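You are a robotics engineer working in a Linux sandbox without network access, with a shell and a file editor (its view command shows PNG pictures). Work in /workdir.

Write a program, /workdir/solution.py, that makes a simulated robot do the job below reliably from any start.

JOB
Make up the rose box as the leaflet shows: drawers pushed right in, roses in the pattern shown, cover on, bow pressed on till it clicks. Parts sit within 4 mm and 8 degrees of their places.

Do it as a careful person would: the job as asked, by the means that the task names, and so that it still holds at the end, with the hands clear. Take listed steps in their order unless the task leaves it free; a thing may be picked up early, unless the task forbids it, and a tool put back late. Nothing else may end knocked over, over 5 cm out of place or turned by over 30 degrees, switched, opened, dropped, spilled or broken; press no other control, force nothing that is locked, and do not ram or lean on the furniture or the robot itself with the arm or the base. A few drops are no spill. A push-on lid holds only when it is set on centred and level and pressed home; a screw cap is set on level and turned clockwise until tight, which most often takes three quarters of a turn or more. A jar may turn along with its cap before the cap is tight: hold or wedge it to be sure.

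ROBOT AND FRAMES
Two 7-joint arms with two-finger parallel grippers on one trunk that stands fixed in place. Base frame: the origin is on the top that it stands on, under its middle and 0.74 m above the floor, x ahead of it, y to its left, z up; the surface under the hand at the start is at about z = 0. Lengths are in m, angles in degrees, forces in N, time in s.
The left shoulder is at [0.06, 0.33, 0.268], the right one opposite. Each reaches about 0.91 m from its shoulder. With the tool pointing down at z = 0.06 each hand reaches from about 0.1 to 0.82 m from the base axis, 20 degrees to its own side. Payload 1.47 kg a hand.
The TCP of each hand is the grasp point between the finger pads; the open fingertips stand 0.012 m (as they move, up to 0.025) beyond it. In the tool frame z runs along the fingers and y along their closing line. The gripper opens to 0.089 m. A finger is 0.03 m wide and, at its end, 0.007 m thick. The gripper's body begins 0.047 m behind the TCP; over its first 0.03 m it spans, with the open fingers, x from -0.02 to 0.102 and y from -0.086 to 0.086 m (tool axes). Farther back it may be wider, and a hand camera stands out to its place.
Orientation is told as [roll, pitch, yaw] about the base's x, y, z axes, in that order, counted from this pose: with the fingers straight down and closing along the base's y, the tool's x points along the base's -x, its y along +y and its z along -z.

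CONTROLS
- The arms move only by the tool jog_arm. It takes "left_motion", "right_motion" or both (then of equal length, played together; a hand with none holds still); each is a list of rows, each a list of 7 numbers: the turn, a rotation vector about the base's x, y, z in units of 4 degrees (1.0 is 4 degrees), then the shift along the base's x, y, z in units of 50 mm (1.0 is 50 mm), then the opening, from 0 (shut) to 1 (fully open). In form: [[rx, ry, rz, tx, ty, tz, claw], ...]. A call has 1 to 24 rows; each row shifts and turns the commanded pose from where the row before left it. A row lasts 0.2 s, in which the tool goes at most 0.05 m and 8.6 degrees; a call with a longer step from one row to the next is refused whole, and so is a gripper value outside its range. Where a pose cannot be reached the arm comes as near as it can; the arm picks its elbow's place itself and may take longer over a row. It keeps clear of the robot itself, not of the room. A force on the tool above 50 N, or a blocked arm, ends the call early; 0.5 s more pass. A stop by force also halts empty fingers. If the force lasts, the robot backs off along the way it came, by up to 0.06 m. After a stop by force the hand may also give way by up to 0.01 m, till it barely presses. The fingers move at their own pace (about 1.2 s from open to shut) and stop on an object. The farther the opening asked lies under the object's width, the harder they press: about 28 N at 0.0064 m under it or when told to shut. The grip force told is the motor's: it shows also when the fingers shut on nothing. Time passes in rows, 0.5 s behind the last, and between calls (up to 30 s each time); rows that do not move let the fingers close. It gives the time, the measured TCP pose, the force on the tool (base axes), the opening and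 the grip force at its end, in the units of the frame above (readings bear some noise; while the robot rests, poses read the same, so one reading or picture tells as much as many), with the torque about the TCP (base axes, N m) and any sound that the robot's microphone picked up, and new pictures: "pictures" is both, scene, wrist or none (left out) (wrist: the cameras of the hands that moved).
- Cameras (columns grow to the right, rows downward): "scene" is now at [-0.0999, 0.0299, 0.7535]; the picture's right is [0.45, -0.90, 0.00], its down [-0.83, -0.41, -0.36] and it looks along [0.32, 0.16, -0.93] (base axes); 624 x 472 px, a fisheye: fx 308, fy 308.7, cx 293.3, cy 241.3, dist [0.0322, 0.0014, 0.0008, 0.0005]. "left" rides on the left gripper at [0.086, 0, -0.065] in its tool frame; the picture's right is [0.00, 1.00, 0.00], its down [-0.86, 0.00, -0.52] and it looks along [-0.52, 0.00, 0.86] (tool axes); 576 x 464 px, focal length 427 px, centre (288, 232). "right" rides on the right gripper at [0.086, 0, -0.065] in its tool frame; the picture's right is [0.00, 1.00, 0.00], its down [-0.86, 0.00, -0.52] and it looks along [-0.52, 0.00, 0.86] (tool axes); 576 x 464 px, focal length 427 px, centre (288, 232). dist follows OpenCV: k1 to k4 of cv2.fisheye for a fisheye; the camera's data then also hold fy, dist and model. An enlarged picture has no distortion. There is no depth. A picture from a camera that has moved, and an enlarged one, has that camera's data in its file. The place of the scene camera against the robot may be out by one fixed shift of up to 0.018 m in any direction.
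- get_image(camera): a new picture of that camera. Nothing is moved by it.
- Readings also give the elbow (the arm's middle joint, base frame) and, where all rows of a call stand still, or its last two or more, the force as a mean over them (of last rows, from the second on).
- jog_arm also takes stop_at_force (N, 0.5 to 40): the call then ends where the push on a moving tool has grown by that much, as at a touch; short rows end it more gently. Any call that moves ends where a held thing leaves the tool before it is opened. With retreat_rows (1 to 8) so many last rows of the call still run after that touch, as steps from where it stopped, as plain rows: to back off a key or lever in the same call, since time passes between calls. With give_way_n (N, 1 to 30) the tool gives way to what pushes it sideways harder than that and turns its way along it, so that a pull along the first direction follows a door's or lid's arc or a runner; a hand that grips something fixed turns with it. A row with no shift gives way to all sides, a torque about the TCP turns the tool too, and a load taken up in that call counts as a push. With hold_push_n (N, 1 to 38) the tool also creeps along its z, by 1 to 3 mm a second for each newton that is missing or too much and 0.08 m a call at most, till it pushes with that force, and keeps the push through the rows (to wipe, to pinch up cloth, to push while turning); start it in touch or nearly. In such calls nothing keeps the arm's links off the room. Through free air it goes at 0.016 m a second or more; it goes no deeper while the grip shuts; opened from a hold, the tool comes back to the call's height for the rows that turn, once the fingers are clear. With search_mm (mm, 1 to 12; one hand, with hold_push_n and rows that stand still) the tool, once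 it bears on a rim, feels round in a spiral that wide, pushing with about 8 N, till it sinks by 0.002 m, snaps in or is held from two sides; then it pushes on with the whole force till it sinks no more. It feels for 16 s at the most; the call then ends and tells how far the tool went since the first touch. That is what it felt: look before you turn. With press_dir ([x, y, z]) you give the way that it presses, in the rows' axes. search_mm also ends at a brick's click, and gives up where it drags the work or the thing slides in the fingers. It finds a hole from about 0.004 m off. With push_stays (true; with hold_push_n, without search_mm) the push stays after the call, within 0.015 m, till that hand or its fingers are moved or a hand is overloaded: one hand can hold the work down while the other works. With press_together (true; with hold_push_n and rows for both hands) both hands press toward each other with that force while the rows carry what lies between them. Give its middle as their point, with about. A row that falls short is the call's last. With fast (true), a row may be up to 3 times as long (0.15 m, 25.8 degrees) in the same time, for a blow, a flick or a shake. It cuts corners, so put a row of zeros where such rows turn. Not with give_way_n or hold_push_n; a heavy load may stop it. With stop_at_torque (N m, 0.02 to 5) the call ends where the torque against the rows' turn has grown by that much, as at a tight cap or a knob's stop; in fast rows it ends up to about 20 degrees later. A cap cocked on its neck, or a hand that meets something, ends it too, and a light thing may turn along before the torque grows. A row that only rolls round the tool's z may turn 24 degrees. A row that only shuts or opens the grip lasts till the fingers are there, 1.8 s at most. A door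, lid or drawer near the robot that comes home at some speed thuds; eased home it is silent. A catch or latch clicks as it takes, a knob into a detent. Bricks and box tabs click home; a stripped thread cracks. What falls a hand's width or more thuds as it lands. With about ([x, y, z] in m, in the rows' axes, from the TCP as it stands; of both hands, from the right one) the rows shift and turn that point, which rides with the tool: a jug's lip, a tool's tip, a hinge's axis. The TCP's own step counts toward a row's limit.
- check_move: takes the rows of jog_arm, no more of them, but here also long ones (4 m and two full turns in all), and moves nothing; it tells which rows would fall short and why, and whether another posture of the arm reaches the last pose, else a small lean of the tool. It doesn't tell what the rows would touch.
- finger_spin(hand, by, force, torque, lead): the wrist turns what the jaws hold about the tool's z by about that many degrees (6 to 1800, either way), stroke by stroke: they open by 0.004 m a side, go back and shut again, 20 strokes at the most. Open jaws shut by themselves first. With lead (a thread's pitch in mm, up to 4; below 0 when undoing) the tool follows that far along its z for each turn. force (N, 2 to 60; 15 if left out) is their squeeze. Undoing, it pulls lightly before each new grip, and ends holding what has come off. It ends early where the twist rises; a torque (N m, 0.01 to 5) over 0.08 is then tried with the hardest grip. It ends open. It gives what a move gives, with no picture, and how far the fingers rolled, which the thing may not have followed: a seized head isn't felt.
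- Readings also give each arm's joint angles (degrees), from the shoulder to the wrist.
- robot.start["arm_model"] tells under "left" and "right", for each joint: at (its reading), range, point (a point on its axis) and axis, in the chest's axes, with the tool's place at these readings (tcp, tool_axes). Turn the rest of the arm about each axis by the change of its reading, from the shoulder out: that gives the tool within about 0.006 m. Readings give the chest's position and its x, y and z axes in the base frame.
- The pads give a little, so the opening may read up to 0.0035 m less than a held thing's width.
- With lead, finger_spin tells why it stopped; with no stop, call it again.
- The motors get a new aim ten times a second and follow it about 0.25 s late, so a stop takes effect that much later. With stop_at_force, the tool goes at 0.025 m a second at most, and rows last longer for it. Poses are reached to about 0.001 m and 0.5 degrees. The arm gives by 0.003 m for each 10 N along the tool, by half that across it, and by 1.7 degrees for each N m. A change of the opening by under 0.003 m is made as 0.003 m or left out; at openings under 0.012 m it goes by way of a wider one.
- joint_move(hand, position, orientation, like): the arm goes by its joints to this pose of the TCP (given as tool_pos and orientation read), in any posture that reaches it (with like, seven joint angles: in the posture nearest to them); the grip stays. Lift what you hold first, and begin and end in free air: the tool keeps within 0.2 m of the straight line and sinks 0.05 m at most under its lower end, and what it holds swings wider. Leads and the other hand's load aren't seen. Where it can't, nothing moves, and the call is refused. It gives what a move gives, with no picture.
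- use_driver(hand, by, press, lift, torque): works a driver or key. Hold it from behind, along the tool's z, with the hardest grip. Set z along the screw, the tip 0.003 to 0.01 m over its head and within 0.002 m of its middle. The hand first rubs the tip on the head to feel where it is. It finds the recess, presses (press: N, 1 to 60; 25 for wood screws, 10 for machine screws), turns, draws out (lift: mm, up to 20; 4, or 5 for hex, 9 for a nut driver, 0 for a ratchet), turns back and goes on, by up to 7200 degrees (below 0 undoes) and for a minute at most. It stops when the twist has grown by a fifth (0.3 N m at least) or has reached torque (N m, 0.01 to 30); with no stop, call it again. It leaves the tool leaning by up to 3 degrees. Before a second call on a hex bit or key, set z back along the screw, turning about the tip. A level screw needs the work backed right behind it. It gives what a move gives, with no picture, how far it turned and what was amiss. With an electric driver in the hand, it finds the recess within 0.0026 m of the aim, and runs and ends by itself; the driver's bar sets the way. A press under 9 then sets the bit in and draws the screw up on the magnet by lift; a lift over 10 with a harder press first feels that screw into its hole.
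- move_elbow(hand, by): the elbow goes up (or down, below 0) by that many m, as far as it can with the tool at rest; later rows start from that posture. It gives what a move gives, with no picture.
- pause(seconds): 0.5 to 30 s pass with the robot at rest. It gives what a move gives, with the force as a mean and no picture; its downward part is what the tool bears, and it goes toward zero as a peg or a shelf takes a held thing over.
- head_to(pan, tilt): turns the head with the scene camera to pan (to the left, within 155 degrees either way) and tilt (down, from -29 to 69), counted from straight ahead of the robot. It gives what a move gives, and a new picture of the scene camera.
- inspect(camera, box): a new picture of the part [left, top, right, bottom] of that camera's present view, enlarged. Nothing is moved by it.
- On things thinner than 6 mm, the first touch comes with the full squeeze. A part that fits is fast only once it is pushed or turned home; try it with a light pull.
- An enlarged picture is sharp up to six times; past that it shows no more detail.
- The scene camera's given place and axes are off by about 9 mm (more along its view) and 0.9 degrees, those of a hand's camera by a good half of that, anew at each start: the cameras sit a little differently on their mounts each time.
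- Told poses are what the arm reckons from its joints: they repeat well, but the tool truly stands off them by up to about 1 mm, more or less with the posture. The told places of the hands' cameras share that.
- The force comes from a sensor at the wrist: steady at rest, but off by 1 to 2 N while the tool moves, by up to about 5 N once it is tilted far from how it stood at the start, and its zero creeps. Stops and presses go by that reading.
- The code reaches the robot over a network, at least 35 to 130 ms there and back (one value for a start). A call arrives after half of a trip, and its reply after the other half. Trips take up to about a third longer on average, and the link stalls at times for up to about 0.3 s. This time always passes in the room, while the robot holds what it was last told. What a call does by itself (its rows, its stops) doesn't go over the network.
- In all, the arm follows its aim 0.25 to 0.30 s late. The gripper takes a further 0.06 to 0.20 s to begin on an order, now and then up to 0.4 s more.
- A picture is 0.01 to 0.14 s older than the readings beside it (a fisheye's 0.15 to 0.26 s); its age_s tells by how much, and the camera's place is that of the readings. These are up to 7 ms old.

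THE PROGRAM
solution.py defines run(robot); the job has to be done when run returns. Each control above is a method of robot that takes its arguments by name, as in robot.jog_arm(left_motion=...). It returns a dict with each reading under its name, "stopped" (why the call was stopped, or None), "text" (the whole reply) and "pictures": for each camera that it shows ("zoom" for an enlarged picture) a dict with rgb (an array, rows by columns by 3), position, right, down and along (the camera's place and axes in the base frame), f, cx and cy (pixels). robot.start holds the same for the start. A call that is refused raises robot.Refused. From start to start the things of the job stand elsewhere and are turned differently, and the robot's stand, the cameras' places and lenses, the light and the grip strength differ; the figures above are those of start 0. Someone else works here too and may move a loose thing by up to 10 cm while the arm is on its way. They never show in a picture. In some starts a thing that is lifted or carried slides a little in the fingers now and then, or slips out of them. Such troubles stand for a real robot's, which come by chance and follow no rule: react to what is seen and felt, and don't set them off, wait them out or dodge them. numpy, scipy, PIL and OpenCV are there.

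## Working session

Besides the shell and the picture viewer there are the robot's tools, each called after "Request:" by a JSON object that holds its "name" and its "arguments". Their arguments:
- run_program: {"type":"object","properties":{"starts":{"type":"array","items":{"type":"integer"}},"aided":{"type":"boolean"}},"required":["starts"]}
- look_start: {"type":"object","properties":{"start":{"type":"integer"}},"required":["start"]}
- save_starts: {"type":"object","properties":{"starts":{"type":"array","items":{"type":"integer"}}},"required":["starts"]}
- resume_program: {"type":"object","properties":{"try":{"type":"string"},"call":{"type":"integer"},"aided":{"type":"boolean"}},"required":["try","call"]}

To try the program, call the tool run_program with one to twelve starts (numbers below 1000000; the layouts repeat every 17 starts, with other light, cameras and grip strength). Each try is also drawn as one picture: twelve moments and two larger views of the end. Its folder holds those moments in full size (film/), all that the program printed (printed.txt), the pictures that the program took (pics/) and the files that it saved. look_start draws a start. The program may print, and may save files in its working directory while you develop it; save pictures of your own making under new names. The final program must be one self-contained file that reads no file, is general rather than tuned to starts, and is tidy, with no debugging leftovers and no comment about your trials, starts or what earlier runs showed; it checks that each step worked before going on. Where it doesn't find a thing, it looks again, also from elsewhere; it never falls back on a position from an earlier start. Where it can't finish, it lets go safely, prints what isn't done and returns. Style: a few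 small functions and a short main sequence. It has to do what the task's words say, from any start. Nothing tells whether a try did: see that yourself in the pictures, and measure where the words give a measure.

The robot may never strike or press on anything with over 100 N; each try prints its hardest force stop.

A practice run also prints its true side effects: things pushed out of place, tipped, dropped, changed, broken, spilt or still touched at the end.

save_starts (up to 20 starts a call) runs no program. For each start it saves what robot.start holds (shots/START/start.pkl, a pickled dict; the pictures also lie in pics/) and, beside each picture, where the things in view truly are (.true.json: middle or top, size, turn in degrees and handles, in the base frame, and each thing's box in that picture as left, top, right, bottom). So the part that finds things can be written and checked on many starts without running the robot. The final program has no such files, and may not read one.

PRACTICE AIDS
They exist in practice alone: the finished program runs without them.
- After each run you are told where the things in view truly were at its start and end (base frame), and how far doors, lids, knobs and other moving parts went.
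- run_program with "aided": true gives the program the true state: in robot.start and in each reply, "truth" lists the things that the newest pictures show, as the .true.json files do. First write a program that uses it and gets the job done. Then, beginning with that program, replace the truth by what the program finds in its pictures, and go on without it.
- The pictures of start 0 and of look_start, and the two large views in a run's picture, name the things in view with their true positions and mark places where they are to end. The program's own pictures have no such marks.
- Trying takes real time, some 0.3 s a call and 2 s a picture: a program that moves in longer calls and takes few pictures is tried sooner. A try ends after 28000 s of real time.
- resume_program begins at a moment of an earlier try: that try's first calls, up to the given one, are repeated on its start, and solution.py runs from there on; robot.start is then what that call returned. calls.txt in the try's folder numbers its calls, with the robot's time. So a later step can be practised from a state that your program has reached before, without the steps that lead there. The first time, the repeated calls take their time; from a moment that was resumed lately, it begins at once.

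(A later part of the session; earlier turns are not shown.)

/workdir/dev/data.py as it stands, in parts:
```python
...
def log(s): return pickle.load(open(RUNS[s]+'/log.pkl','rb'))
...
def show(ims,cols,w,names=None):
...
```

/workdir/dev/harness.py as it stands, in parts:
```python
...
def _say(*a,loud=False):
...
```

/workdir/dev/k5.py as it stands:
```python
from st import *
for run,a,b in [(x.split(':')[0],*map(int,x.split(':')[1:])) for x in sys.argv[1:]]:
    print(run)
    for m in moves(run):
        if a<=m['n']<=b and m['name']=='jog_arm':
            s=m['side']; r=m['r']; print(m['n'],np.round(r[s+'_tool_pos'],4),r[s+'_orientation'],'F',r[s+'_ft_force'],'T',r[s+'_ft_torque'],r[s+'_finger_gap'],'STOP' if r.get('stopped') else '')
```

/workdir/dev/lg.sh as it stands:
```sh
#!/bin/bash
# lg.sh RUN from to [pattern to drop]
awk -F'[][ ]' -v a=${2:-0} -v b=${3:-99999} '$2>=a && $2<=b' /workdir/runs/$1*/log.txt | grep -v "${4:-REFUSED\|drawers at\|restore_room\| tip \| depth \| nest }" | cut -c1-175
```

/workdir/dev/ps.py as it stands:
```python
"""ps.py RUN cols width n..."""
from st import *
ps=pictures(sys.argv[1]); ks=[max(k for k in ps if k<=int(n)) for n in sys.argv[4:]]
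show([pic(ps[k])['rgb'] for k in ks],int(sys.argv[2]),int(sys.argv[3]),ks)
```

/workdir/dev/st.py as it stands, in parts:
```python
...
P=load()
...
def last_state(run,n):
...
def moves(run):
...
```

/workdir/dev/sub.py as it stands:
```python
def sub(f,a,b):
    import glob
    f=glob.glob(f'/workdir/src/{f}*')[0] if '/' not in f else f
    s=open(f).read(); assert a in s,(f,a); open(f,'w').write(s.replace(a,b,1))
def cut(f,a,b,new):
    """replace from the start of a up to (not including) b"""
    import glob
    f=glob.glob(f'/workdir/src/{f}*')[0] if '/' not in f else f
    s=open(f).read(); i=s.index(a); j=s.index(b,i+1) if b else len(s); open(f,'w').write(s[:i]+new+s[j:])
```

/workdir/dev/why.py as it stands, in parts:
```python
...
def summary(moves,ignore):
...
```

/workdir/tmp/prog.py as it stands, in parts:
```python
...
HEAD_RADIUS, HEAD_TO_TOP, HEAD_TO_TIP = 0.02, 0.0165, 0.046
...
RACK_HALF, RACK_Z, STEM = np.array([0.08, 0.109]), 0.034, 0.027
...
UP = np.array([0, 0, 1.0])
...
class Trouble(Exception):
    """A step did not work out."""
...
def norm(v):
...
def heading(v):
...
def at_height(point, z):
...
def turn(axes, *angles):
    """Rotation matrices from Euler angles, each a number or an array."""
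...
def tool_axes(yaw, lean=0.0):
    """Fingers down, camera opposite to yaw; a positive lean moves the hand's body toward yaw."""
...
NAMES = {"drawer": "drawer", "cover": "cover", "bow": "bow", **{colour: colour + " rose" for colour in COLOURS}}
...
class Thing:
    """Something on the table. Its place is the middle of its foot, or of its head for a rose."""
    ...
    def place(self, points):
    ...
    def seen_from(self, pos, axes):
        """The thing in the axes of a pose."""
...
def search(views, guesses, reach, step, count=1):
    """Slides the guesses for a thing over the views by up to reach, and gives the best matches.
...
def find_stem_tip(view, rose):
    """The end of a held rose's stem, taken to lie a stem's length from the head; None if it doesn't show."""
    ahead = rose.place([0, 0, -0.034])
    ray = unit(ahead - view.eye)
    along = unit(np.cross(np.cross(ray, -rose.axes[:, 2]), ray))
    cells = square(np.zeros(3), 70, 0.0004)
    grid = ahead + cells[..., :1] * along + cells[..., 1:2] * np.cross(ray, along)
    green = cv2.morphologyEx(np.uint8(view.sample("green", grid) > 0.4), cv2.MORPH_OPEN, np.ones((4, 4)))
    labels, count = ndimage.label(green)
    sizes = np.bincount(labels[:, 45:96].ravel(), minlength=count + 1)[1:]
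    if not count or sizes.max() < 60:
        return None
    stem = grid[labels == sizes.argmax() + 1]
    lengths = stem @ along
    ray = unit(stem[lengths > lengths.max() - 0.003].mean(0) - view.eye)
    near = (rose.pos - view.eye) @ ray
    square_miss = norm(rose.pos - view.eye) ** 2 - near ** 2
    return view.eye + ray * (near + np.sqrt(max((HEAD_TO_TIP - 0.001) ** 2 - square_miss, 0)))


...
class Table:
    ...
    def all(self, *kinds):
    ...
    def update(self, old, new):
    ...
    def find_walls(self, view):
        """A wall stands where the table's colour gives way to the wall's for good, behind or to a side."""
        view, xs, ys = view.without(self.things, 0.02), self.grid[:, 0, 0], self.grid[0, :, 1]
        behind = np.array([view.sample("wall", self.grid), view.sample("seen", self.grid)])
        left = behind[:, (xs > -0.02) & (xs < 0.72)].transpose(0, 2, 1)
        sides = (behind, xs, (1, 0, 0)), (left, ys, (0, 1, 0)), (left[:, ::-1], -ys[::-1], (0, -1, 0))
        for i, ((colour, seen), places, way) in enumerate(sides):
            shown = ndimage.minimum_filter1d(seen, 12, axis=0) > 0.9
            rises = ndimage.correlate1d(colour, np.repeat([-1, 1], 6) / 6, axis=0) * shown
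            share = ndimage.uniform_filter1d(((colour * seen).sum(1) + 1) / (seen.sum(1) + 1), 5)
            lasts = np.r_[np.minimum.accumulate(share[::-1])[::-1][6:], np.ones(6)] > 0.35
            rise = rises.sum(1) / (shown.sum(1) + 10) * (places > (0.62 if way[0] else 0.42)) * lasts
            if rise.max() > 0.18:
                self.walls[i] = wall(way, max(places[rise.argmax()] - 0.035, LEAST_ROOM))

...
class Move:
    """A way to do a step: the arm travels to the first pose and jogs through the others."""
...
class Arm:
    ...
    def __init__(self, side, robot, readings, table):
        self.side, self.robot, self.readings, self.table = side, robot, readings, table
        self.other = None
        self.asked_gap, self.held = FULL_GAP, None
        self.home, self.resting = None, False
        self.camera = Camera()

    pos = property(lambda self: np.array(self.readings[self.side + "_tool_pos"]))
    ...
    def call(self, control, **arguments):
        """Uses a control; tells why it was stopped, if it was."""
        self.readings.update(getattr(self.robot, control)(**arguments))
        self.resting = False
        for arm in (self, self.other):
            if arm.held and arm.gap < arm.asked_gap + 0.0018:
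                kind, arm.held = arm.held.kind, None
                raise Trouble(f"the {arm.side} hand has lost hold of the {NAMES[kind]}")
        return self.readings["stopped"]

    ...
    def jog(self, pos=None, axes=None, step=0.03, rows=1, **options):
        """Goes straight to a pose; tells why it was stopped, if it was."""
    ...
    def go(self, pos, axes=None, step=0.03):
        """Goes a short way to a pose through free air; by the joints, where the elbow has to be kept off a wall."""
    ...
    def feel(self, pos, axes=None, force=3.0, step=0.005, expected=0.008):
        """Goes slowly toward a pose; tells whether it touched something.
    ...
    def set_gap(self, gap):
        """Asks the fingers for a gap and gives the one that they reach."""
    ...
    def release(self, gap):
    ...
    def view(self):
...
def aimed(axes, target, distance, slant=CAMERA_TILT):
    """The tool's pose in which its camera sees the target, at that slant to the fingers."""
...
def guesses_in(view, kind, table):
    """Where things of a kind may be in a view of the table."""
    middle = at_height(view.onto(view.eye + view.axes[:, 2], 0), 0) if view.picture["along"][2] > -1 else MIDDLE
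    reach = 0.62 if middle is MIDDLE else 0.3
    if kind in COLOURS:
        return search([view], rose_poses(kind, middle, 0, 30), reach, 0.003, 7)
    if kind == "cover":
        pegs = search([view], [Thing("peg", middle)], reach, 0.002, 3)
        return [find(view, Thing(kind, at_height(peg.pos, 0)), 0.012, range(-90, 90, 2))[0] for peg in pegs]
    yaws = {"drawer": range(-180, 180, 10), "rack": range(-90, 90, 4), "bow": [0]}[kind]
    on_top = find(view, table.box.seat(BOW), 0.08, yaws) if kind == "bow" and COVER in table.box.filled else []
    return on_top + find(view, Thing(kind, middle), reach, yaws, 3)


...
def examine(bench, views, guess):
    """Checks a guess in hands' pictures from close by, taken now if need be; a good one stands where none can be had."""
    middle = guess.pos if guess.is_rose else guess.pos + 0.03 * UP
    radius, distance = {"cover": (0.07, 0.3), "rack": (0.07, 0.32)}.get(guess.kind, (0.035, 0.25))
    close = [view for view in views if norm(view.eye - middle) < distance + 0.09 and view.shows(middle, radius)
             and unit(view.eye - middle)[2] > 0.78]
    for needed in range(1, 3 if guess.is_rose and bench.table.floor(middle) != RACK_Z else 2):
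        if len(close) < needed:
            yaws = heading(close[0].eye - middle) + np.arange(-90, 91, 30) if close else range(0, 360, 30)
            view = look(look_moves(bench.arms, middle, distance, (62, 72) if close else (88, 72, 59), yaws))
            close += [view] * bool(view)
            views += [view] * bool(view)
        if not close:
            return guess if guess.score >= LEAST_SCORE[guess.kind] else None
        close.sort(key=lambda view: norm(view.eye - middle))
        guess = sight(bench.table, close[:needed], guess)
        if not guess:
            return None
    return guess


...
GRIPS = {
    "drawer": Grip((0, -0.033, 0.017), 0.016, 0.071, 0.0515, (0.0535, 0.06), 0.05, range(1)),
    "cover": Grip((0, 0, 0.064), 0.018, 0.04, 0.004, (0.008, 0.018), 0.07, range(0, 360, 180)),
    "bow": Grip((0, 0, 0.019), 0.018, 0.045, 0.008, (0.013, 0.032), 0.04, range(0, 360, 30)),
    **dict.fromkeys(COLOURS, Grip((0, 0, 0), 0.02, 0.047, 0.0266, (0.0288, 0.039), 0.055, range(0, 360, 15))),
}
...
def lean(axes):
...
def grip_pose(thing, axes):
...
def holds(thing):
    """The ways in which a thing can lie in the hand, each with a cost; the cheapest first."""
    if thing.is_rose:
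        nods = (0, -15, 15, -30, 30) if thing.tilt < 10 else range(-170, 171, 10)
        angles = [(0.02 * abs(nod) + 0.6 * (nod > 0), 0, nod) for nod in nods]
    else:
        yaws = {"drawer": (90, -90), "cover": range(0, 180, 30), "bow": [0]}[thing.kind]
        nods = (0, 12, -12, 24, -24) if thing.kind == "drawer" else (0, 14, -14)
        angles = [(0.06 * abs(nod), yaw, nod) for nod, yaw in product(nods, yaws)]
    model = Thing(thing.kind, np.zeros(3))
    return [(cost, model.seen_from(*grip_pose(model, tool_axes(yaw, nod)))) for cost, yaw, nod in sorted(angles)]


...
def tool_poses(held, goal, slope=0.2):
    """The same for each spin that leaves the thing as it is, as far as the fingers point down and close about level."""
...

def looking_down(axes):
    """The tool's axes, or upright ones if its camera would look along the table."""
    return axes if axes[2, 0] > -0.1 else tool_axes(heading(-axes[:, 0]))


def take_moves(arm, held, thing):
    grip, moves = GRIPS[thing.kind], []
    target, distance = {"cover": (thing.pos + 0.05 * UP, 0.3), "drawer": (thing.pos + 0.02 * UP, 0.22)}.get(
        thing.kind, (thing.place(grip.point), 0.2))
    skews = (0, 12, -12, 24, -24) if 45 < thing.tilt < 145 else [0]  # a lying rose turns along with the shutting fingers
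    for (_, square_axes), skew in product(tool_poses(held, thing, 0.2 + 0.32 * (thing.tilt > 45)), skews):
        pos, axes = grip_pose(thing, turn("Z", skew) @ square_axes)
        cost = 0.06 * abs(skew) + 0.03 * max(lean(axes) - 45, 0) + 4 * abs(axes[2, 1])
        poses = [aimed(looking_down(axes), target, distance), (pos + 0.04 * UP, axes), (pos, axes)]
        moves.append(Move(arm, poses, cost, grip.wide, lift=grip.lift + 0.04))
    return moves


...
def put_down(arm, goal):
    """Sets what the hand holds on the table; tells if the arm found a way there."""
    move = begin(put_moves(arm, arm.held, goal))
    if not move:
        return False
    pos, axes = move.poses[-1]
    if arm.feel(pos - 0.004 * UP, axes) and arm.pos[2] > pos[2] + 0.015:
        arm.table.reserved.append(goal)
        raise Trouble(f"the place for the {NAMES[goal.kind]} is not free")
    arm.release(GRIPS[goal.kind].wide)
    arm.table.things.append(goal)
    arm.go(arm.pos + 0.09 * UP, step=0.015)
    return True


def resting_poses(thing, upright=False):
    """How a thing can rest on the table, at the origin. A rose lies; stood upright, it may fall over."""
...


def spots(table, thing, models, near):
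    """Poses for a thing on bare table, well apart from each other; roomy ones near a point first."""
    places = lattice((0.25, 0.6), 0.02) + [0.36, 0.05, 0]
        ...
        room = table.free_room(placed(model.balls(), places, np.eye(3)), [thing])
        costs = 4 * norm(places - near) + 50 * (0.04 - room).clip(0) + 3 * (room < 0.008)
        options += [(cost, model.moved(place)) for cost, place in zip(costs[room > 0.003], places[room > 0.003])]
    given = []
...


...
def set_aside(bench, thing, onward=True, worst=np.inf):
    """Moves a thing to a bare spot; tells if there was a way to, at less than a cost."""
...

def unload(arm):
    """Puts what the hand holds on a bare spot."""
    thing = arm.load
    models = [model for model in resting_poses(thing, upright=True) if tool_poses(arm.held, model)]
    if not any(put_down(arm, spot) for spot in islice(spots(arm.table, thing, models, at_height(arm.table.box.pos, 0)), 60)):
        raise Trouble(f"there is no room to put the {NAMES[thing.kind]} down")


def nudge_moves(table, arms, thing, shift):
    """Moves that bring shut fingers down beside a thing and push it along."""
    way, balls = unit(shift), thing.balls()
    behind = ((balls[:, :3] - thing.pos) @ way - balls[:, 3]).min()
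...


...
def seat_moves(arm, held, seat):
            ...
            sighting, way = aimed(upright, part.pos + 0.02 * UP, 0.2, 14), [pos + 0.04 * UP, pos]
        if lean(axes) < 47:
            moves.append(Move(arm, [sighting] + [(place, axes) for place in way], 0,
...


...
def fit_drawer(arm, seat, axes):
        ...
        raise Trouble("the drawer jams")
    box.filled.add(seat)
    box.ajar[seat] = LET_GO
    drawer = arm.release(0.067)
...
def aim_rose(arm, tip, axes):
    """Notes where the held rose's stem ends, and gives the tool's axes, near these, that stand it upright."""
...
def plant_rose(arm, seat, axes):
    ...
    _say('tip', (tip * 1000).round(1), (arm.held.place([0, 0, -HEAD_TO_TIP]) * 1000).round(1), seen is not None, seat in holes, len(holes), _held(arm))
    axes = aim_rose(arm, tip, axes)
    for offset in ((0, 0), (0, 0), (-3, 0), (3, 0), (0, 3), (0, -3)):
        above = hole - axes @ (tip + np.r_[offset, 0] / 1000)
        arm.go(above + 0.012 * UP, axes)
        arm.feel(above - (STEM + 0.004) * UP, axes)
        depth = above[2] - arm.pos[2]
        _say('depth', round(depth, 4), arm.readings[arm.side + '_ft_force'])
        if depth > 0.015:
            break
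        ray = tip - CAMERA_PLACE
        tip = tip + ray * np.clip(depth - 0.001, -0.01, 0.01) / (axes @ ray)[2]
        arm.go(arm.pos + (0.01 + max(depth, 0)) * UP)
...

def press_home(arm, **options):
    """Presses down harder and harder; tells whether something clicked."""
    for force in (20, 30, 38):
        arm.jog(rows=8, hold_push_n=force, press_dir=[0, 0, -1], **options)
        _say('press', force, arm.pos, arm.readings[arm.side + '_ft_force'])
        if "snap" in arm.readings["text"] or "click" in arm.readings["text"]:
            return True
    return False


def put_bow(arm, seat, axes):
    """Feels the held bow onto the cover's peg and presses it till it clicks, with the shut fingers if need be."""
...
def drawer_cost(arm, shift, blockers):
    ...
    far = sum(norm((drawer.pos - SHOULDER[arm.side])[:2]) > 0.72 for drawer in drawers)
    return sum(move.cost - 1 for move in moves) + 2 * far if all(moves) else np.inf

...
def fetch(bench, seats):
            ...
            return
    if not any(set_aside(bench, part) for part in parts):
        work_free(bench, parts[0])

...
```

View /workdir/tmp/a.png

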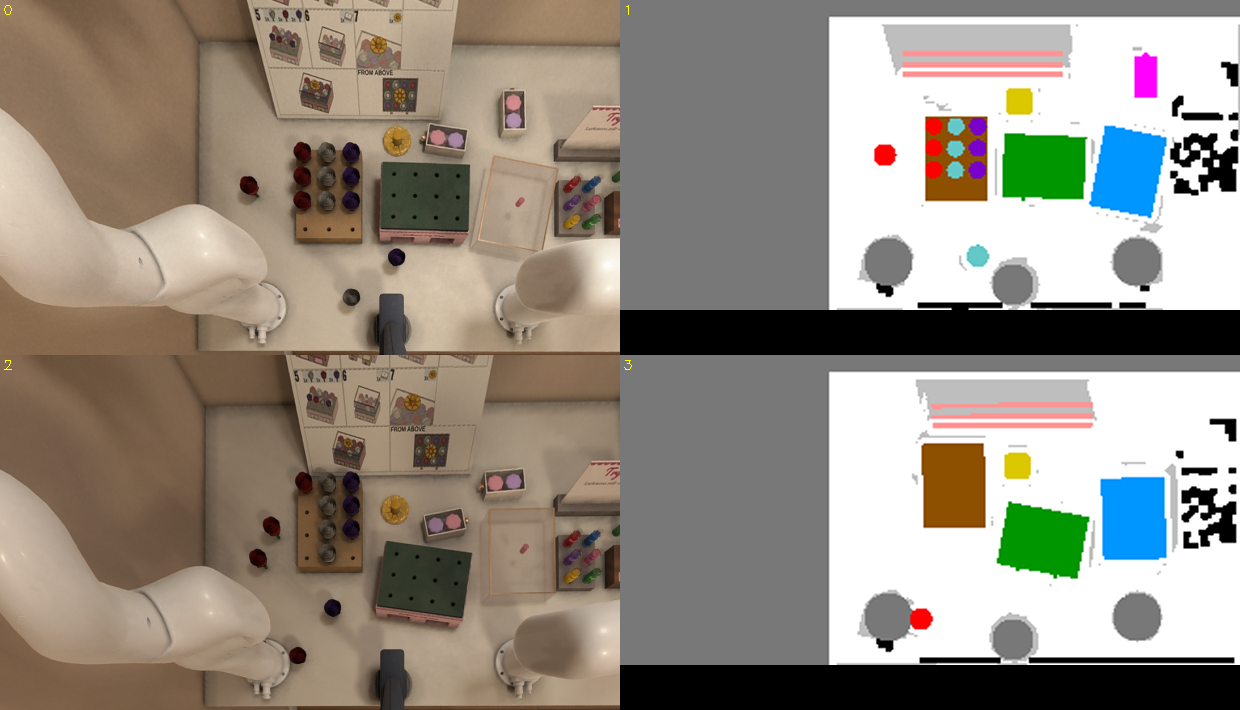

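```bash
cd /workdir; tr ' ' '\n' < runs/034_start14/surveys.txt | grep -A2 "^red(0.0" | tr '\n' ' ' | cut -c1-600; cd dev; cat > m5.py <<'E'
from why import *
import time
b=last_state('034_start14',400); t=b.table; th=t.all('red')[0]
for xy in ((0.072,0.231),(0.06,0.24)):
  th=t.update(th,P.replace(th,pos=np.array([*xy,0.046]))); print(xy)
  model=P.Thing('red',np.zeros(3))
  for arm in b.arms:
    for nod in (0,-15,-30,-45,-60,15,30,45,60):
        held=model.seen_from(*P.grip_pose(model,P.tool_axes(0,nod)))
        ms=P.take_moves(arm,held,th); s=summary(ms,[th])
        ms2=[P.replace(m,poses=m.poses[1:]) for m in P.take_moves(arm,held,th)]
        print(arm.side,nod,s,'| no sighting',summary(ms2,[th]))
E
python3 m5.py | sed 's/np.float64//g' | cut -c1-210
```

```text
red(0.055,0.244,0.046 y0 s0.62)<-17.2,12.8 -- red(0.055,0.244,0.046 y0 s0.50)<-17.2,12.8 -- red(0.055,0.244,0.046 y0 s0.50)<-17.2,12.8 -- red(0.055,0.244,0.046 y0 s0.50)<-17.2,12.8 -- red(0.055,0.244,0.046 y0 s0.50)<-17.2,12.8 -- red(0.055,0.244,0.046 y0 s0.50)<-17.2,12.8 -- red(0.055,0.244,0.046 y0 s0.50)<-17.2,12.8 -- red(0.055,0.244,0.046 y0 s0.50)<-17.2,12.8 -- red(0.055,0.244,0.046 y0 s0.50)<-17.2,12.8 
(0.072, 0.231)
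right 0 (inf, {'stand': 24}) | no sighting (inf, {'stand': 24})
right -15 (inf, {'stand': 16, 'links0': 8}) | no sighting (inf, {'stand': 16, 'links0': 8})
right -30 (inf, {'stand': 16, 'links0': 8}) | no sighting (inf, {'stand': 14, 'links0': 10})
right -45 (inf, {'stand': 19, 'links0': 5}) | no sighting (inf, {'stand': 15, 'links0': 9})
right -60 (inf, {'stand': 19, 'links0': 5}) | no sighting (inf, {'stand': 15, 'drift': 5, 'links0': 4})
right 15 (inf, {'stand': 24}) | no sighting (inf, {'stand': 24})
right 30 (inf, {'stand': 18, 'links0': 6}) | no sighting (inf, {'stand': 18, 'links0': 6})
right 45 (inf, {'links0': 9, 'stand': 15}) | no sighting (inf, {'links0': 9, 'stand': 15})
right 60 (inf, {'links0': 4, 'stand': 11, 'wall': 4, 'links1': 5}) | no sighting (inf, {'links0': 9, 'stand': 15})
left 0 (inf, {'stand': 24}) | no sighting (inf, {'stand': 24})
left -15 (inf, {'stand': 16, 'ik0': 8}) | no sighting (inf, {'stand': 16, 'ik0': 3, 'links0': 2, 'links0W': 3})
left -30 (inf, {'stand': 16, 'ik0': 8}) | no sighting (inf, {'stand': 14, 'links0W': 2, 'links0': 4, 'drift': 4})
left -45 (inf, {'stand': 19, 'ik0': 5}) | no sighting ((0.8), {'stand': 15, 'drift': 2, 'links0': 2, 'ok': 5})
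left -60 (inf, {'stand': 19, 'ik0': 5}) | no sighting ((1.1), {'stand': 15, 'ok': 7, 'links0': 2})
left 15 (inf, {'stand': 24}) | no sighting (inf, {'stand': 24})
left 30 (inf, {'stand': 18, 'links0W': 4, 'links0': 2}) | no sighting (inf, {'stand': 18, 'links0W': 3, 'links0': 3})
left 45 ((7.4), {'links1W': 3, 'stand': 15, 'drift': 3, 'links0': 2, 'ok': 1}) | no sighting ((7.0), {'links0W': 3, 'stand': 15, 'drift': 3, 'links0': 2, 'ok': 1})
left 60 ((4.7), {'ok': 2, 'stand': 11, 'wall': 4, 'dear': 2, 'links0': 3, 'drift': 1, 'links1': 1}) | no sighting ((4.8), {'ok': 2, 'stand': 15, 'dear': 2, 'links0': 3, 'drift': 2})
(0.06, 0.24)
right 0 (inf, {'stand': 24}) | no sighting (inf, {'stand': 24})
right -15 (inf, {'stand': 24}) | no sighting (inf, {'stand': 17, 'links0': 7})
right -30 (inf, {'stand': 24}) | no sighting (inf, {'stand': 15, 'links0': 9})
right -45 (inf, {'stand': 24}) | no sighting (inf, {'stand': 16, 'drift': 1, 'links0': 7})
right -60 (inf, {'stand': 24}) | no sighting ((9.0), {'stand': 16, 'ok': 1, 'links0': 4, 'drift': 3})
right 15 (inf, {'stand': 24}) | no sighting (inf, {'stand': 24})
right 30 (inf, {'stand': 24}) | no sighting (inf, {'stand': 24})
right 45 (inf, {'stand': 16, 'links0': 8}) | no sighting (inf, {'stand': 16, 'links0': 8})
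right 60 (inf, {'stand': 11, 'wall': 5, 'links1': 3, 'links0': 4, 'ik0': 1}) | no sighting (inf, {'stand': 16, 'links0': 8})
left 0 (inf, {'stand': 24}) | no sighting (inf, {'stand': 24})
left -15 (inf, {'stand': 24}) | no sighting (inf, {'stand': 17, 'ik0': 7})
left -30 (inf, {'stand': 24}) | no sighting (inf, {'stand': 15, 'links0W': 5, 'links0': 4})
left -45 (inf, {'stand': 24}) | no sighting ((1.1), {'stand': 16, 'drift': 2, 'links0': 2, 'ok': 4})
left -60 (inf, {'stand': 24}) | no sighting ((1.2), {'stand': 16, 'ok': 6, 'links0': 2})
left 15 (inf, {'stand': 24}) | no sighting (inf, {'stand': 24})
left 30 (inf, {'stand': 24}) | no sighting (inf, {'stand': 24})
left 45 (inf, {'stand': 16, 'drift': 4, 'links0': 2, 'links1W': 1, 'links0W': 1}) | no sighting (inf, {'stand': 16, 'drift': 4, 'links0': 2, 'links0W': 2})
left 60 ((7.4), {'stand': 11, 'wall': 5, 'dear': 2, 'links0': 2, 'links1': 3, 'ok': 1}) | no sighting ((7.5), {'stand': 16, 'dear': 2, 'links0': 5, 'ok': 1})
```

```bash
cd /workdir; grep -h "\] bow \|\] press \|heard: snap" runs/02[68]*/log.txt runs/031_start4/log.txt runs/034_start1[0135]/log.txt | cut -c1-100; dev/lg.sh 034_start10 0 900 "REFUSED\|drawers at\|restore_room\| planted\|== fetch\| hover \|plan \| nest " | grep -B9 TROUBLE | cut -c1-170
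```

```text
[799 1042s] bow [0.0004 0.0008 0.0195] [-0.6, -0.7, 0.0]
[800 1045s]    text: heard: snap
[800 1045s] press 20 [ 0.3078 -0.093   0.1566] [-0.5, -1.2, 0.8]
[800 1045s] bow [-0.0007  0.001   0.0003] [-0.5, -1.2, 0.8]
[475 749s] bow [0.0002 0.0003 0.002 ] [-0.2, 0.0, 1.1]
[476 753s]    text: heard: snap
[476 753s] press 20 [ 0.2627 -0.0748  0.1568] [-0.6, 0.4, 1.1]
[476 753s] bow [-0.      0.0009  0.0002] [-0.6, 0.4, 1.1]
[495 751s] bow [0.0006 0.0001 0.0188] [-0.1, -0.1, -0.1]
[496 760s] press 20 [0.2899 0.3199 0.1687] [-1.2, -0.2, 2.3]
[497 777s] press 30 [0.2885 0.3246 0.1641] [-4.7, -4.9, 9.0]
[498 788s]    text: heard: snap
[498 788s] press 38 [0.2868 0.3213 0.1567] [-0.1, -0.5, 2.0]
[498 788s] bow [-0.0031 -0.0015 -0.0011] [-0.1, -0.5, 2.0]
[546 955s] bow [ 0.001  -0.0008  0.0174] [-1.6, 0.2, 0.4]
[547 959s]    text: heard: snap
[547 959s] press 20 [0.3194 0.1317 0.1563] [-2.2, 0.5, 0.2]
[547 959s] bow [0.0005 0.0003 0.    ] [-2.2, 0.5, 0.2]
[563 994s] bow [ 0.     -0.0007  0.0177] [-0.1, 0.5, 1.1]
[564 997s]    text: heard: snap
[564 997s] press 20 [ 0.2088 -0.0463  0.1562] [0.0, 1.1, 1.7]
[564 997s] bow [-0.0006  0.0006 -0.    ] [0.0, 1.1, 1.7]
[520 865s] bow [0.0009 0.0001 0.019 ] [0.6, -0.3, 0.3]
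[521 868s]    text: heard: snap
[521 868s] press 20 [ 0.2984 -0.069   0.1566] [0.1, -0.5, 0.4]
[521 868s] bow [-0.0005 -0.0007  0.0008] [0.1, -0.5, 0.4]
[411 651s] bow [-0.0006 -0.0008  0.0188] [0.0, 1.1, 0.5]
[412 655s]    text: heard: snap
[412 655s] press 20 [ 0.2777 -0.0667  0.1566] [-0.7, 1.8, 1.4]
[412 655s] bow [-0.0005  0.0011 -0.0001] [-0.7, 1.8, 1.4]
[436 667s] bow [0.0004 0.0002 0.0171] [-1.3, 0.4, 0.1]
[437 672s]    text: heard: snap
[437 672s] press 20 [0.3307 0.2341 0.1563] [-0.9, 0.6, 1.2]
[437 672s] bow [-0.0027  0.0009 -0.0003] [-0.9, 0.6, 1.2]
[209 399s] tip [ 1.2  0.8 65.6] [-0.2  0.  66.6] True True 7 true [ 0.   0.5 35. ] t1 dyaw 12.3
[211 403s] depth 0.027 [-0.1, -0.1, 1.7]
[227 430s] tip [33.1  1.1 50.4] [28.9 -0.  55.8] True True 5 true [ 9.9 -0.2 33.3] t40 dyaw -78.5
[230 435s] depth -0.0018 [-0.6, -0.6, 2.2]
[235 441s] depth 0.0122 [-0.7, -0.5, 1.9]
[239 445s] depth -0.0107 [-0.6, -0.2, 2.1]
[244 452s] depth 0.0143 [-0.7, -0.6, 1.5]
[248 456s] depth -0.0076 [-0.6, -0.6, 1.7]
[252 461s] depth 0.0029 [-0.6, -0.6, 1.6]
[253 462s] TROUBLE a rose does not find its hole | plant_rose:1757 < fit:2006 < fetch:2029
[271 493s] surveyed walls [0.71, 0.48, 2.0] missing {} real 463s
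[280 516s] TROUBLE a red rose is not where it was | hover:1473 < take:1478 < fetch:2029
--
[429 749s] depth 0.0266 [-0.1, 0.1, 1.4]
[445 770s] tip [ 1.9  1.4 65.7] [ 0.9 -0.  66.7] True True 2 true [ 2.5  0.1 35.9] t0 dyaw 89.7
[447 774s] depth 0.027 [0.1, -0.2, 1.6]
[463 795s] tip [ 0.4  0.8 66.4] [ 0.   0.  67.4] True True 2 true [ 0.5 -0.6 36.5] t0 dyaw -89.5
[465 800s] depth 0.0269 [0.4, -0.1, 2.1]
[469 804s] set aside red(0.285,-0.210,0.019 y180 t180 s0.80)<1.2,-0.6 t180> right [ 0.37 -0.13  0.02] 9.6 40
[497 892s] tip [ 15.1 -12.4  60.8] [15.6 -0.  63.5] True True 1 true [ 5.1 -6.2 33.8] t30 dyaw 82.0
[499 896s] depth 0.0255 [0.3, 0.4, 0.0]
[521 931s] check_box 0.0362 0.32
[521 931s] TROUBLE the box is not where it was | check_box:1641 < put_cover:1788 < fit:2006 < fetch:2029
```

```bash
cd /workdir; for r in 034_start14 034_start11; do dev/lg.sh $r 0 420 "REFUSED\|drawers at\|restore_room\| planted\|== fetch\| tip \| depth " | grep -B2 -A3 "TROUBLE" | grep -v "out of reach" | cut -c1-160 | head -16; echo; done; dev/lg.sh 031_start4 0 200 | cut -c1-160 | head -14
```

```text
[247 387s] plan purple(0.381,0.096,0.053 y0 s0.94)<1.8,-2.2 t0> left 5 0.9 180
[252 392s] hover purple(0.381,0.097,0.053 y0 s0.96)<2.3,-1.2 t0> [0.0005 0.0005 0.    ] 0.83
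[255 396s] TROUBLE the fingers met something above a purple rose | take:1485 < fetch:2029 < complete:2049
[274 423s] surveyed walls [0.71, 0.48, 2.0] missing {} real 387s
[274 423s] plan purple(0.381,0.097,0.053 y0 s0.97)<2.2,-1.3 t0> left 5 0.8 180
[278 428s] hover purple(0.382,0.095,0.053 y0 s0.96)<2.8,-2.6 t0> [ 0.0002 -0.0002  0.    ] 0.83
--
[382 570s] plan white(0.496,0.157,0.053 y0 s0.82)<1.4,1.8 t0> left 10 1.1 180
[387 576s] hover white(0.498,0.151,0.053 y0 s0.63)<2.8,-4.1 t0> [0.001  0.0002 0.    ] 0.55
[415 613s] surveyed walls [0.71, 0.48, 2.0] missing {} real 603s

[163 271s]    text: heard: thud
[164 271s] hover purple(0.118,0.053,0.046 y0 s0.65)<-1.5,0.7 t0> [-0.0132 -0.0012  0.    ] 0.0
[164 271s] TROUBLE a purple rose is not where it was | hover:1473 < take:1478 < fetch:2029
[199 328s] surveyed walls [0.71, 0.48, 0.52] missing {} real 277s
[199 328s] plan white(0.092,0.139,0.046 y0 s0.80)<-0.7,0.2 t0> right 1 2.4 165
[204 342s] hover white(0.092,0.142,0.046 y0 s0.84)<-1.4,2.6 t0> [ 0.0011 -0.0011  0.    ] 0.55
--
[384 589s] hover red(0.457,0.200,0.053 y0 s0.92)<0.1,0.3 t0> [-0.0002 -0.0007  0.    ] 0.84
[397 607s] nudge purple(0.100,0.064,0.019 y154 t180 s0.86)<-0.6,0.7 t180> [0.04  0.003 0.   ] 6
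[401 648s] TROUBLE a purple rose had to be worked free | work_free:1983 < fetch:2033 < complete:2049

[61 106s] surveyed walls [0.71, 0.66] missing {} real 87s
[61 106s] == make_room real 87 cpu 14
[61 106s] room 5.2 [0.075 0.    0.   ] [drawer(0.458,0.071,0.000 y179 s0.63)<-0.7,-0.4 0.8> bow(0.479,0.215,0.000 y0 s0.68)<-0.8,0.2>] right 9
[61 106s] set aside bow(0.479,0.215,0.000 y0 s0.68)<-0.8,0.2> left [0.57 0.47 0.  ] 1.4 180
[65 117s] hover bow(0.477,0.215,0.000 y0 s0.74)<-2.5,0.1> [-0.0009 -0.0007  0.    ] 0.74
[88 161s] TROUBLE a drawer had to be worked free | work_free:1972 < make_room:1952 < assemble:2047
[127 219s] surveyed walls [0.71, 0.66] missing {} real 199s
[127 219s] == make_room real 199 cpu 29
[127 219s] room 3.6 [ 0.09  -0.015  0.   ] [drawer(0.459,0.071,0.000 y178 s0.58)<0.7,-0.4 0.2>] right 4
[127 219s] set aside drawer(0.459,0.071,0.000 y178 s0.58)<0.7,-0.4 0.2> left [ 0.13 -0.11  0.  ] 2.4 180
[131 228s] hover drawer(0.458,0.071,0.000 y179 s0.62)<-1.3,-0.0 0.8> [-0.0001  0.0003  0.    ] 0.46
[154 271s] == fetch [12 13] real 239 cpu 33
[154 271s] plan drawer(0.515,-0.136,0.000 y159 s0.58)<0.2,-0.2 0.4> right 13 2.0 180
[160 280s] hover drawer(0.516,-0.136,0.000 y159 s0.63)<1.6,-0.3 -0.2> [-0.0009 -0.0014  0.    ] 0.51
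```

```bash
cd /workdir; python3 dev/k5.py 034_start14:251:256 034_start11:160:165 | cut -c1-130;  python3 dev/mv.py 034_start11 157 165 | cut -c1-160; dev/lg.sh 034_start11 156 165 xxx | cut -c1-160; python3 dev/ps.py 034_start11 2 400 162 164; cp tmp/a.png tmp/b.png;  python3 dev/ps.py 034_start14 2 400 250 252; python3 -c "
import cv2,numpy as np
cv2.imwrite('/workdir/tmp/a.png',np.vstack([cv2.imread('/workdir/tmp/b.png'),cv2.imread('/workdir/tmp/a.png')]))"
```

```text
034_start14
251 [0.3814 0.0964 0.113 ] [0.1, 0.0, 90.0] F [-0.1, -0.3, -0.1] T [0.04, 0.01, 0.01] 0.0888 
253 [0.3813 0.0964 0.1131] [0.0, 0.0, 90.0] F [-0.1, -0.2, 0.0] T [0.04, 0.0, 0.01] 0.0472 
254 [0.3813 0.0974 0.0795] [0.0, 0.0, 90.0] F [0.0, 0.3, 0.2] T [-0.04, 0.03, 0.0] 0.0472 STOP
255 [0.3818 0.0971 0.079 ] [0.0, 0.1, 90.0] F [0.2, 0.3, 0.1] T [-0.03, 0.05, 0.01] 0.0472 STOP
256 [ 0.2652 -0.6843  0.4102] [0.0, -0.2, -105.2] F [0.0, 0.3, 0.1] T [-0.04, -0.01, 0.0] 0.0888 
034_start11
163 [0.1172 0.0527 0.1057] [0.2, 0.2, -135.4] F [-0.1, 0.2, -0.3] T [-0.01, 0.0, 0.0] 0.0888 
165 [0.1171 0.0527 0.2001] [0.2, 0.2, -135.4] F [0.2, -0.3, -0.3] T [0.06, 0.03, 0.0] 0.0888 
157 jog r [ 0.284 -0.066  0.171] [ 40 -20  10 147   4  53 -44] elb [ 0.01 -0.36  0.56] [ 0.2 -0.4 -0.7] 0.0888 
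158 jog r [ 0.288 -0.064  0.176] [ 40 -20  10 146   3  54 -44] elb [ 0.01 -0.36  0.56] [ 0.3 -0.1 -0.7] 0.0888 
159 joi r [ 0.287 -0.101  0.226] [ 32 -42   0 160  32  52 -76] elb [-0.07 -0.41  0.52] like [ 32 -43   0 160  32  51 -76] 
161 joi r [0.13  0.065 0.152] [ 70  -7  10 138   2  49  33] elb [ 0.06 -0.31  0.57] like [ 73  -7   7 138   1  49  34] 
163 jog r [0.117 0.053 0.106] [ 70  -4  12 144   1  40  36] elb [ 0.06 -0.3   0.56] [-0.1  0.2 -0.3] 0.0888 
165 jog r [0.117 0.053 0.2  ] [ 70 -14  12 136   3  58  34] elb [ 0.04 -0.35  0.56] [ 0.2 -0.3 -0.3] 0.0888 
[160 266s] == fetch [0 1 2 3] real 225 cpu 14
[160 266s] drawers at [-0.3, 0.2]
[160 266s] plan purple(0.118,0.053,0.046 y0 s0.76)<-0.6,0.9 t0> right 2 1.6 180
[163 271s]    text: heard: thud
[164 271s] hover purple(0.118,0.053,0.046 y0 s0.65)<-1.5,0.7 t0> [-0.0132 -0.0012  0.    ] 0.0
[164 271s] TROUBLE a purple rose is not where it was | hover:1473 < take:1478 < fetch:2029
```

View /workdir/tmp/a.png

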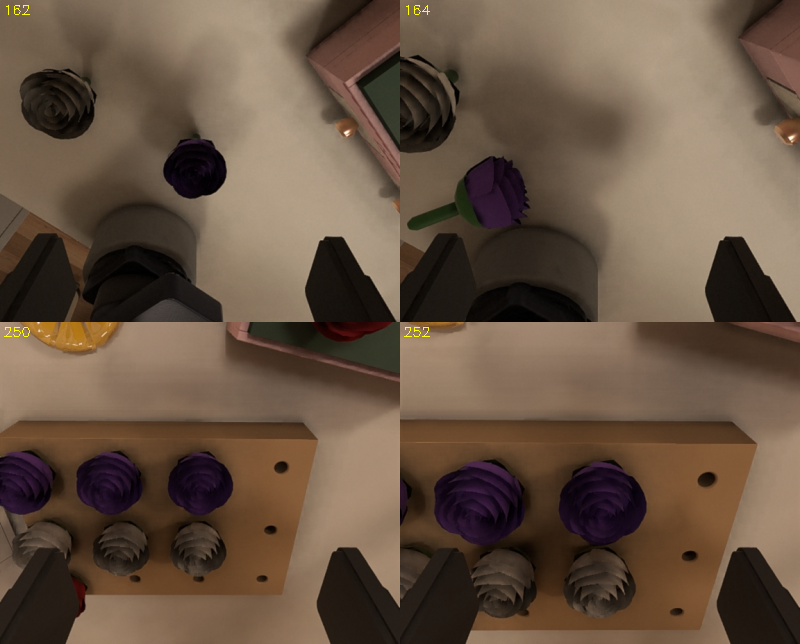

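```bash
cd /workdir/dev; cat > ed.py <<'E'
from sub import *
sub('17','rise.max() > 0.18','rise.max() > 0.25')
# sound
sub('20','''        self.home, self.resting = None, False
        self.camera''','''        self.home, self.resting = None, False
        self.clicked = False  # whether a click was heard in a move of this arm
        self.camera''')
sub('20','''        self.resting = False
        for arm in (self''','''        self.resting = False
        self.clicked |= any(sound in self.readings["text"].partition("heard")[2] for sound in ("snap", "click"))
        for arm in (self''')
cut('50','def press_home','def put_bow','''def press_home(arm, **options):
    """Presses down harder and harder until something has clicked."""
    for force in (20, 30, 38):
        if not arm.clicked:
            arm.jog(rows=8, hold_push_n=force, press_dir=[0, 0, -1], **options)
            _say('press', force, arm.pos, arm.readings[arm.side + '_ft_force'])


''')
cut('50','''    arm.feel(pos - 0.004 * UP, axes)
    _say('bow',''','''    box.filled.add(seat)
    arm.go(arm.pos + 0.05''','''    arm.clicked = False
    arm.feel(pos - 0.004 * UP, axes)
    _say('bow', (arm.pos - pos).round(4), arm.readings[arm.side + '_ft_force'])
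    press_home(arm, search_mm=6)
    _say('bow', (arm.pos - pos).round(4), arm.readings[arm.side + '_ft_force'])
    if not arm.clicked and arm.pos[2] > pos[2] + 0.01:
        raise Trouble("the bow does not find its peg")
    bow = arm.release(GRIPS["bow"].wide)
    arm.go(arm.pos + 0.04 * UP, step=0.015)
    if not arm.clicked:
        arm.set_gap(0)
        arm.go(at_height(bow.pos, arm.pos[2]), tool_axes(heading(-axes[:, 0])))
        arm.feel(arm.pos - 0.04 * UP)
        press_home(arm)
    if not arm.clicked:
        raise Trouble("the bow does not click")
''')
# roses
sub('40','0.02, 0.047, 0.0266','0.02, 0.05, 0.0266')
sub('40','nods = (0, -15, 15, -30, 30) if thing.tilt < 10 else range(-170, 171, 10)','nods = range(-60, 61, 15) if thing.tilt < 10 else range(-170, 171, 10)')
cut('40','def looking_down','def take_moves','''def looking_down(axes):
    """Tool axes to look with before a grip: the grip's own, or more upright ones if the camera would look along the table."""
    if axes[2, 0] > -0.1:
        return [axes]
    return [tool_axes(heading(-axes[:, 0]), nod) for nod in ((0,) if axes[2, 0] > -0.45 else (0, -18))]


''')
sub('40','''        poses = [aimed(looking_down(axes), target, distance), (pos + 0.04 * UP, axes), (pos, axes)]
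        moves.append(Move(arm, poses, cost, grip.wide, lift=grip.lift + 0.04))
''','''        for rank, sighting in enumerate(looking_down(axes)):
            poses = [aimed(sighting, target, distance), (pos + 0.04 * UP, axes), (pos, axes)]
            moves.append(Move(arm, poses, cost + 0.5 * rank, grip.wide, lift=grip.lift + 0.04))
''')
cut('40','def resting_poses','    yaws = {"drawer"','''def resting_poses(thing):
    """How a thing can rest on the table, at the origin. A rose lies."""
    if thing.is_rose:
        return [Thing(thing.kind, 0.02 * UP, turn("ZY", way, 100 if thing.tilt > 120 else 80)) for way in range(0, 360, 45)]
''')
sub('40','''        costs = 4 * norm(places - near) + 50 * (0.04 - room).clip(0) + 3 * (room < 0.008)
''','''        costs = 4 * norm(places - near) + 8 * (0.25 - places[:, 0]).clip(0)
        costs += 20 * (0.08 - room).clip(0) + 25 * (0.03 - room).clip(0) + 3 * (room < 0.008)
''')
sub('40','roomy ones near a point first','roomy ones near a point and clear of the robot first')
cut('40','def unload','def nudge_moves','''def unload(arm):
    """Puts what the hand holds on a bare spot; a rose is stood up only if it can't be laid down, as it may fall over."""
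    thing, near = arm.load, at_height(arm.table.box.pos, 0)
    for models in (resting_poses(thing), [Thing(thing.kind, HEAD_TO_TIP * UP)] * thing.is_rose):
        models = [model for model in models if tool_poses(arm.held, model)]
        if any(put_down(arm, spot) for spot in islice(spots(arm.table, thing, models, near), 60)):
            return
    raise Trouble(f"there is no room to put the {NAMES[thing.kind]} down")


''')
sub('30','(62, 72) if close else (88, 72, 59)','(62, 72) if close else (88, 72, 59, 45)')
sub('50','''        if lean(axes) < 47:''','''        if lean(axes) < (58 if arm.held else 47):  # a plan leaves some slack''')
sub('50','''    axes = aim_rose(arm, tip, axes)
    for offset in ((0, 0), (0, 0), (-3, 0), (3, 0), (0, 3), (0, -3)):
        above = hole - axes @ (tip + np.r_[offset, 0] / 1000)
        arm.go(above + 0.012 * UP, axes)
        arm.feel(above - (STEM + 0.004) * UP, axes)
''','''    for offset in ((0, 0), (0, 0), (-3, 0), (3, 0), (0, 3), (0, -3)):
        axes = aim_rose(arm, tip, axes)
        above = hole - axes @ (tip + np.r_[offset, 0] / 1000)
        arm.go(above + 0.012 * UP, axes)
        arm.feel(above - (STEM + 0.004) * UP, axes)
        if 0.006 < above[2] - arm.pos[2] < STEM - 0.004:  # the stem rubs in its hole
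            arm.feel(above - (STEM + 0.004) * UP, axes, force=6)
''')
sub('50','np.clip(depth - 0.001, -0.01, 0.01)','np.clip(depth - 0.001, -0.005, 0.005)')
cut('16','''    near = (rose.pos - view.eye) @ ray''',None,'''    points = view.eye + np.arange(0.08, 0.2, 0.0002)[:, None] * ray
    misses = ((norm(points - rose.pos) - HEAD_TO_TIP + 0.0005) / 0.0015) ** 2
    return points[(misses + (norm(points - rose.place([0, 0, -HEAD_TO_TIP])) / 0.005) ** 2).argmin()]
''')
sub('16','''"""The end of a held rose's stem, taken to lie a stem's length from the head; None if it doesn't show."""''','''"""The end of a held rose's stem, a stem's length from the head and near where it should be; None if it doesn't show."""''')
sub('90','''    if not any(set_aside(bench, part) for part in parts):
''','''    if len(bench.free_arms) == 1:
        unload(bench.free_arms[0].other)
    elif not any(set_aside(bench, part) for part in parts):
''')
sub('60','+ 2 * far if','+ 4 * far if')
sub('/workdir/dev/st.py','''    t=b.table
''','''    t=b.table
    for a in b.arms: a.__dict__.setdefault('clicked',False)
''')
E
python3 ed.py; cd ..; python3 dev/build.py --abort; cd dev; cat > m6.py <<'E'
"""tip estimates against truth in the logs: old estimate, model, truth"""
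import re,glob,numpy as np
rows=[]
for f in sorted(glob.glob('/workdir/runs/03*/log.txt')):
    for l in open(f):
        m=re.search(r'tip \[(.*?)\] \[(.*?)\] True \w+ \d+ true \[(.*?)\] t(\d+)',l)
        if m:
            a,b,c=[np.array(m.group(i).split(),float) for i in(1,2,3)]; t=float(m.group(4))
            if t>20: 
                s=np.sign(b[0]); d=np.array([s*np.sin(np.radians(t)),0,np.cos(np.radians(t))]); tr=c+31*d
                print(f.split('/')[3],int(s*t),'seen',(a-tr).round(1),'model',(b-tr).round(1))
E
python3 m6.py
```

```text
2237 lines
030_start6 30 seen [ 0.  -2.4 -1.7] model [-0.4 -0.7 -0.3]
031_start6 30 seen [-0.1 -2.2 -1.1] model [-0.4 -1.1  0.3]
031_start8 22 seen [-0.  -4.7 -6.5] model [-3.9  5.2 -2.9]
034_start10 40 seen [ 3.3  1.3 -6.6] model [-0.9  0.2 -1.2]
034_start10 30 seen [-5.5 -6.2  0.2] model [-5.   6.2  2.9]
034_start11 32 seen [-0.9  3.6 -1.5] model [-0.  -3.6 -0.3]
```

```bash
cd /workdir/dev; (T=500 timeout 560 python3 -u k9.py 034_start12 034_start16 034_start10 > ../tmp/o1.txt 2>&1 &); T=500 timeout 560 python3 -u k9.py 034_start14 031_start6 031_start8 031_start4 > ../tmp/o2.txt 2>&1; sleep 20; cat ../tmp/o1.txt ../tmp/o2.txt | cut -c1-150
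```

```text
034_start10
   room 5.8 [ 0.03  -0.105  0.   ] ['cover(0.27,-0.26 t0 y2)'] right 2
   set aside cover(0.27,-0.26 t0 y2) right [ 0.61 -0.41  0.  ] 2.8 180
   drag [ 0.03  -0.105  0.   ]
   drag [-0.03   0.105  0.   ]
   plan red(0.28,0.39 t80 y-76) right 3 4.1 150
   DONE
   15 s
034_start12
   room 4.0 [0. 0. 0.] ['purple(0.17,-0.01 t0 y0)'] right 1
   plan drawer(0.55,-0.31 t0 y91) right 13 3.9 180
   DONE
   6 s
034_start16
   room 2.0 [0. 0. 0.] [] right 1
   set aside red(0.52,0.20 t135 y-128) left [0.51 0.19 0.02] 10.3 50
   DONE
   85 s
031_start4
   room 5.1 [0.075 0.    0.   ] ['drawer(0.46,0.07 t0 y179)', 'bow(0.48,0.22 t0 y0)'] right 9
   set aside bow(0.48,0.22 t0 y0) left [0.61 0.51 0.  ] 1.4 180
   drag [-0.025  0.     0.   ]
   TROUBLE a drawer had to be worked free
   room 3.7 [ 0.09  -0.015  0.   ] ['drawer(0.46,0.07 t0 y179)'] right 4
   set aside drawer(0.46,0.07 t0 y179) right [ 0.61 -0.25  0.  ] 2.0 180
   drag [ 0.09  -0.015  0.   ]
   set aside drawer(0.61,-0.25 t0 y-90) right [ 0.61 -0.23  0.  ] 6.3 168
   drag [-0.065  0.015  0.   ]
   set aside white(0.17,0.36 t180 y-102) left [0.47 0.17 0.02] 9.5 60
   DONE
   76 s
031_start6
   room 5.5 [0.075 0.    0.   ] ['drawer(0.43,-0.14 t0 y-170)', 'bow(0.42,0.01 t0 y0)'] right 6
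   set aside drawer(0.43,-0.14 t0 y-170) right [ 0.49 -0.11  0.  ] 1.8 180
   set aside bow(0.42,0.01 t0 y0) left [0.49 0.01 0.  ] 1.4 180
   drag [0.075 0.    0.   ]
   drag [-0.075  0.     0.   ]
   set aside red(0.12,0.25 t80 y180) left [ 0.47 -0.13  0.02] 9.8 60
   TROUBLE no red rose is to be seen
   TROUBLE no red rose is to be seen
   TROUBLE no red rose is to be seen
   TROUBLE no red rose is to be seen
   TROUBLE no red rose is to be seen
   107 s
031_start8
   room 4.9 [0. 0. 0.] ['cover(0.24,0.10 t0 y-5)'] left 1
   set aside cover(0.24,0.10 t0 y-5) left [ 0.15 -0.15  0.  ] 1.9 180
   plan drawer(0.50,0.07 t0 y-180) left 12 3.7 168
   plan purple(0.42,0.33 t80 y84) left 2 4.8 160
   plan red(0.49,0.61 t0 y0) left 0 3.9 165
   plan white(0.36,0.55 t0 y0) left 4 4.0 165
   DONE
   19 s
034_start14
   room 4.0 [0.06 0.03 0.  ] ['drawer(0.41,-0.13 t0 y11)'] right 4
   set aside drawer(0.41,-0.13 t0 y11) right [ 0.45 -0.13  0.  ] 1.8 180
   drag [0.06 0.03 0.  ]
   drag [-0.06 -0.03  0.  ]
   set aside red(0.05,0.24 t0 y0) left [0.15 0.13 0.02] 13.9 120
   DONE
   68 s
```

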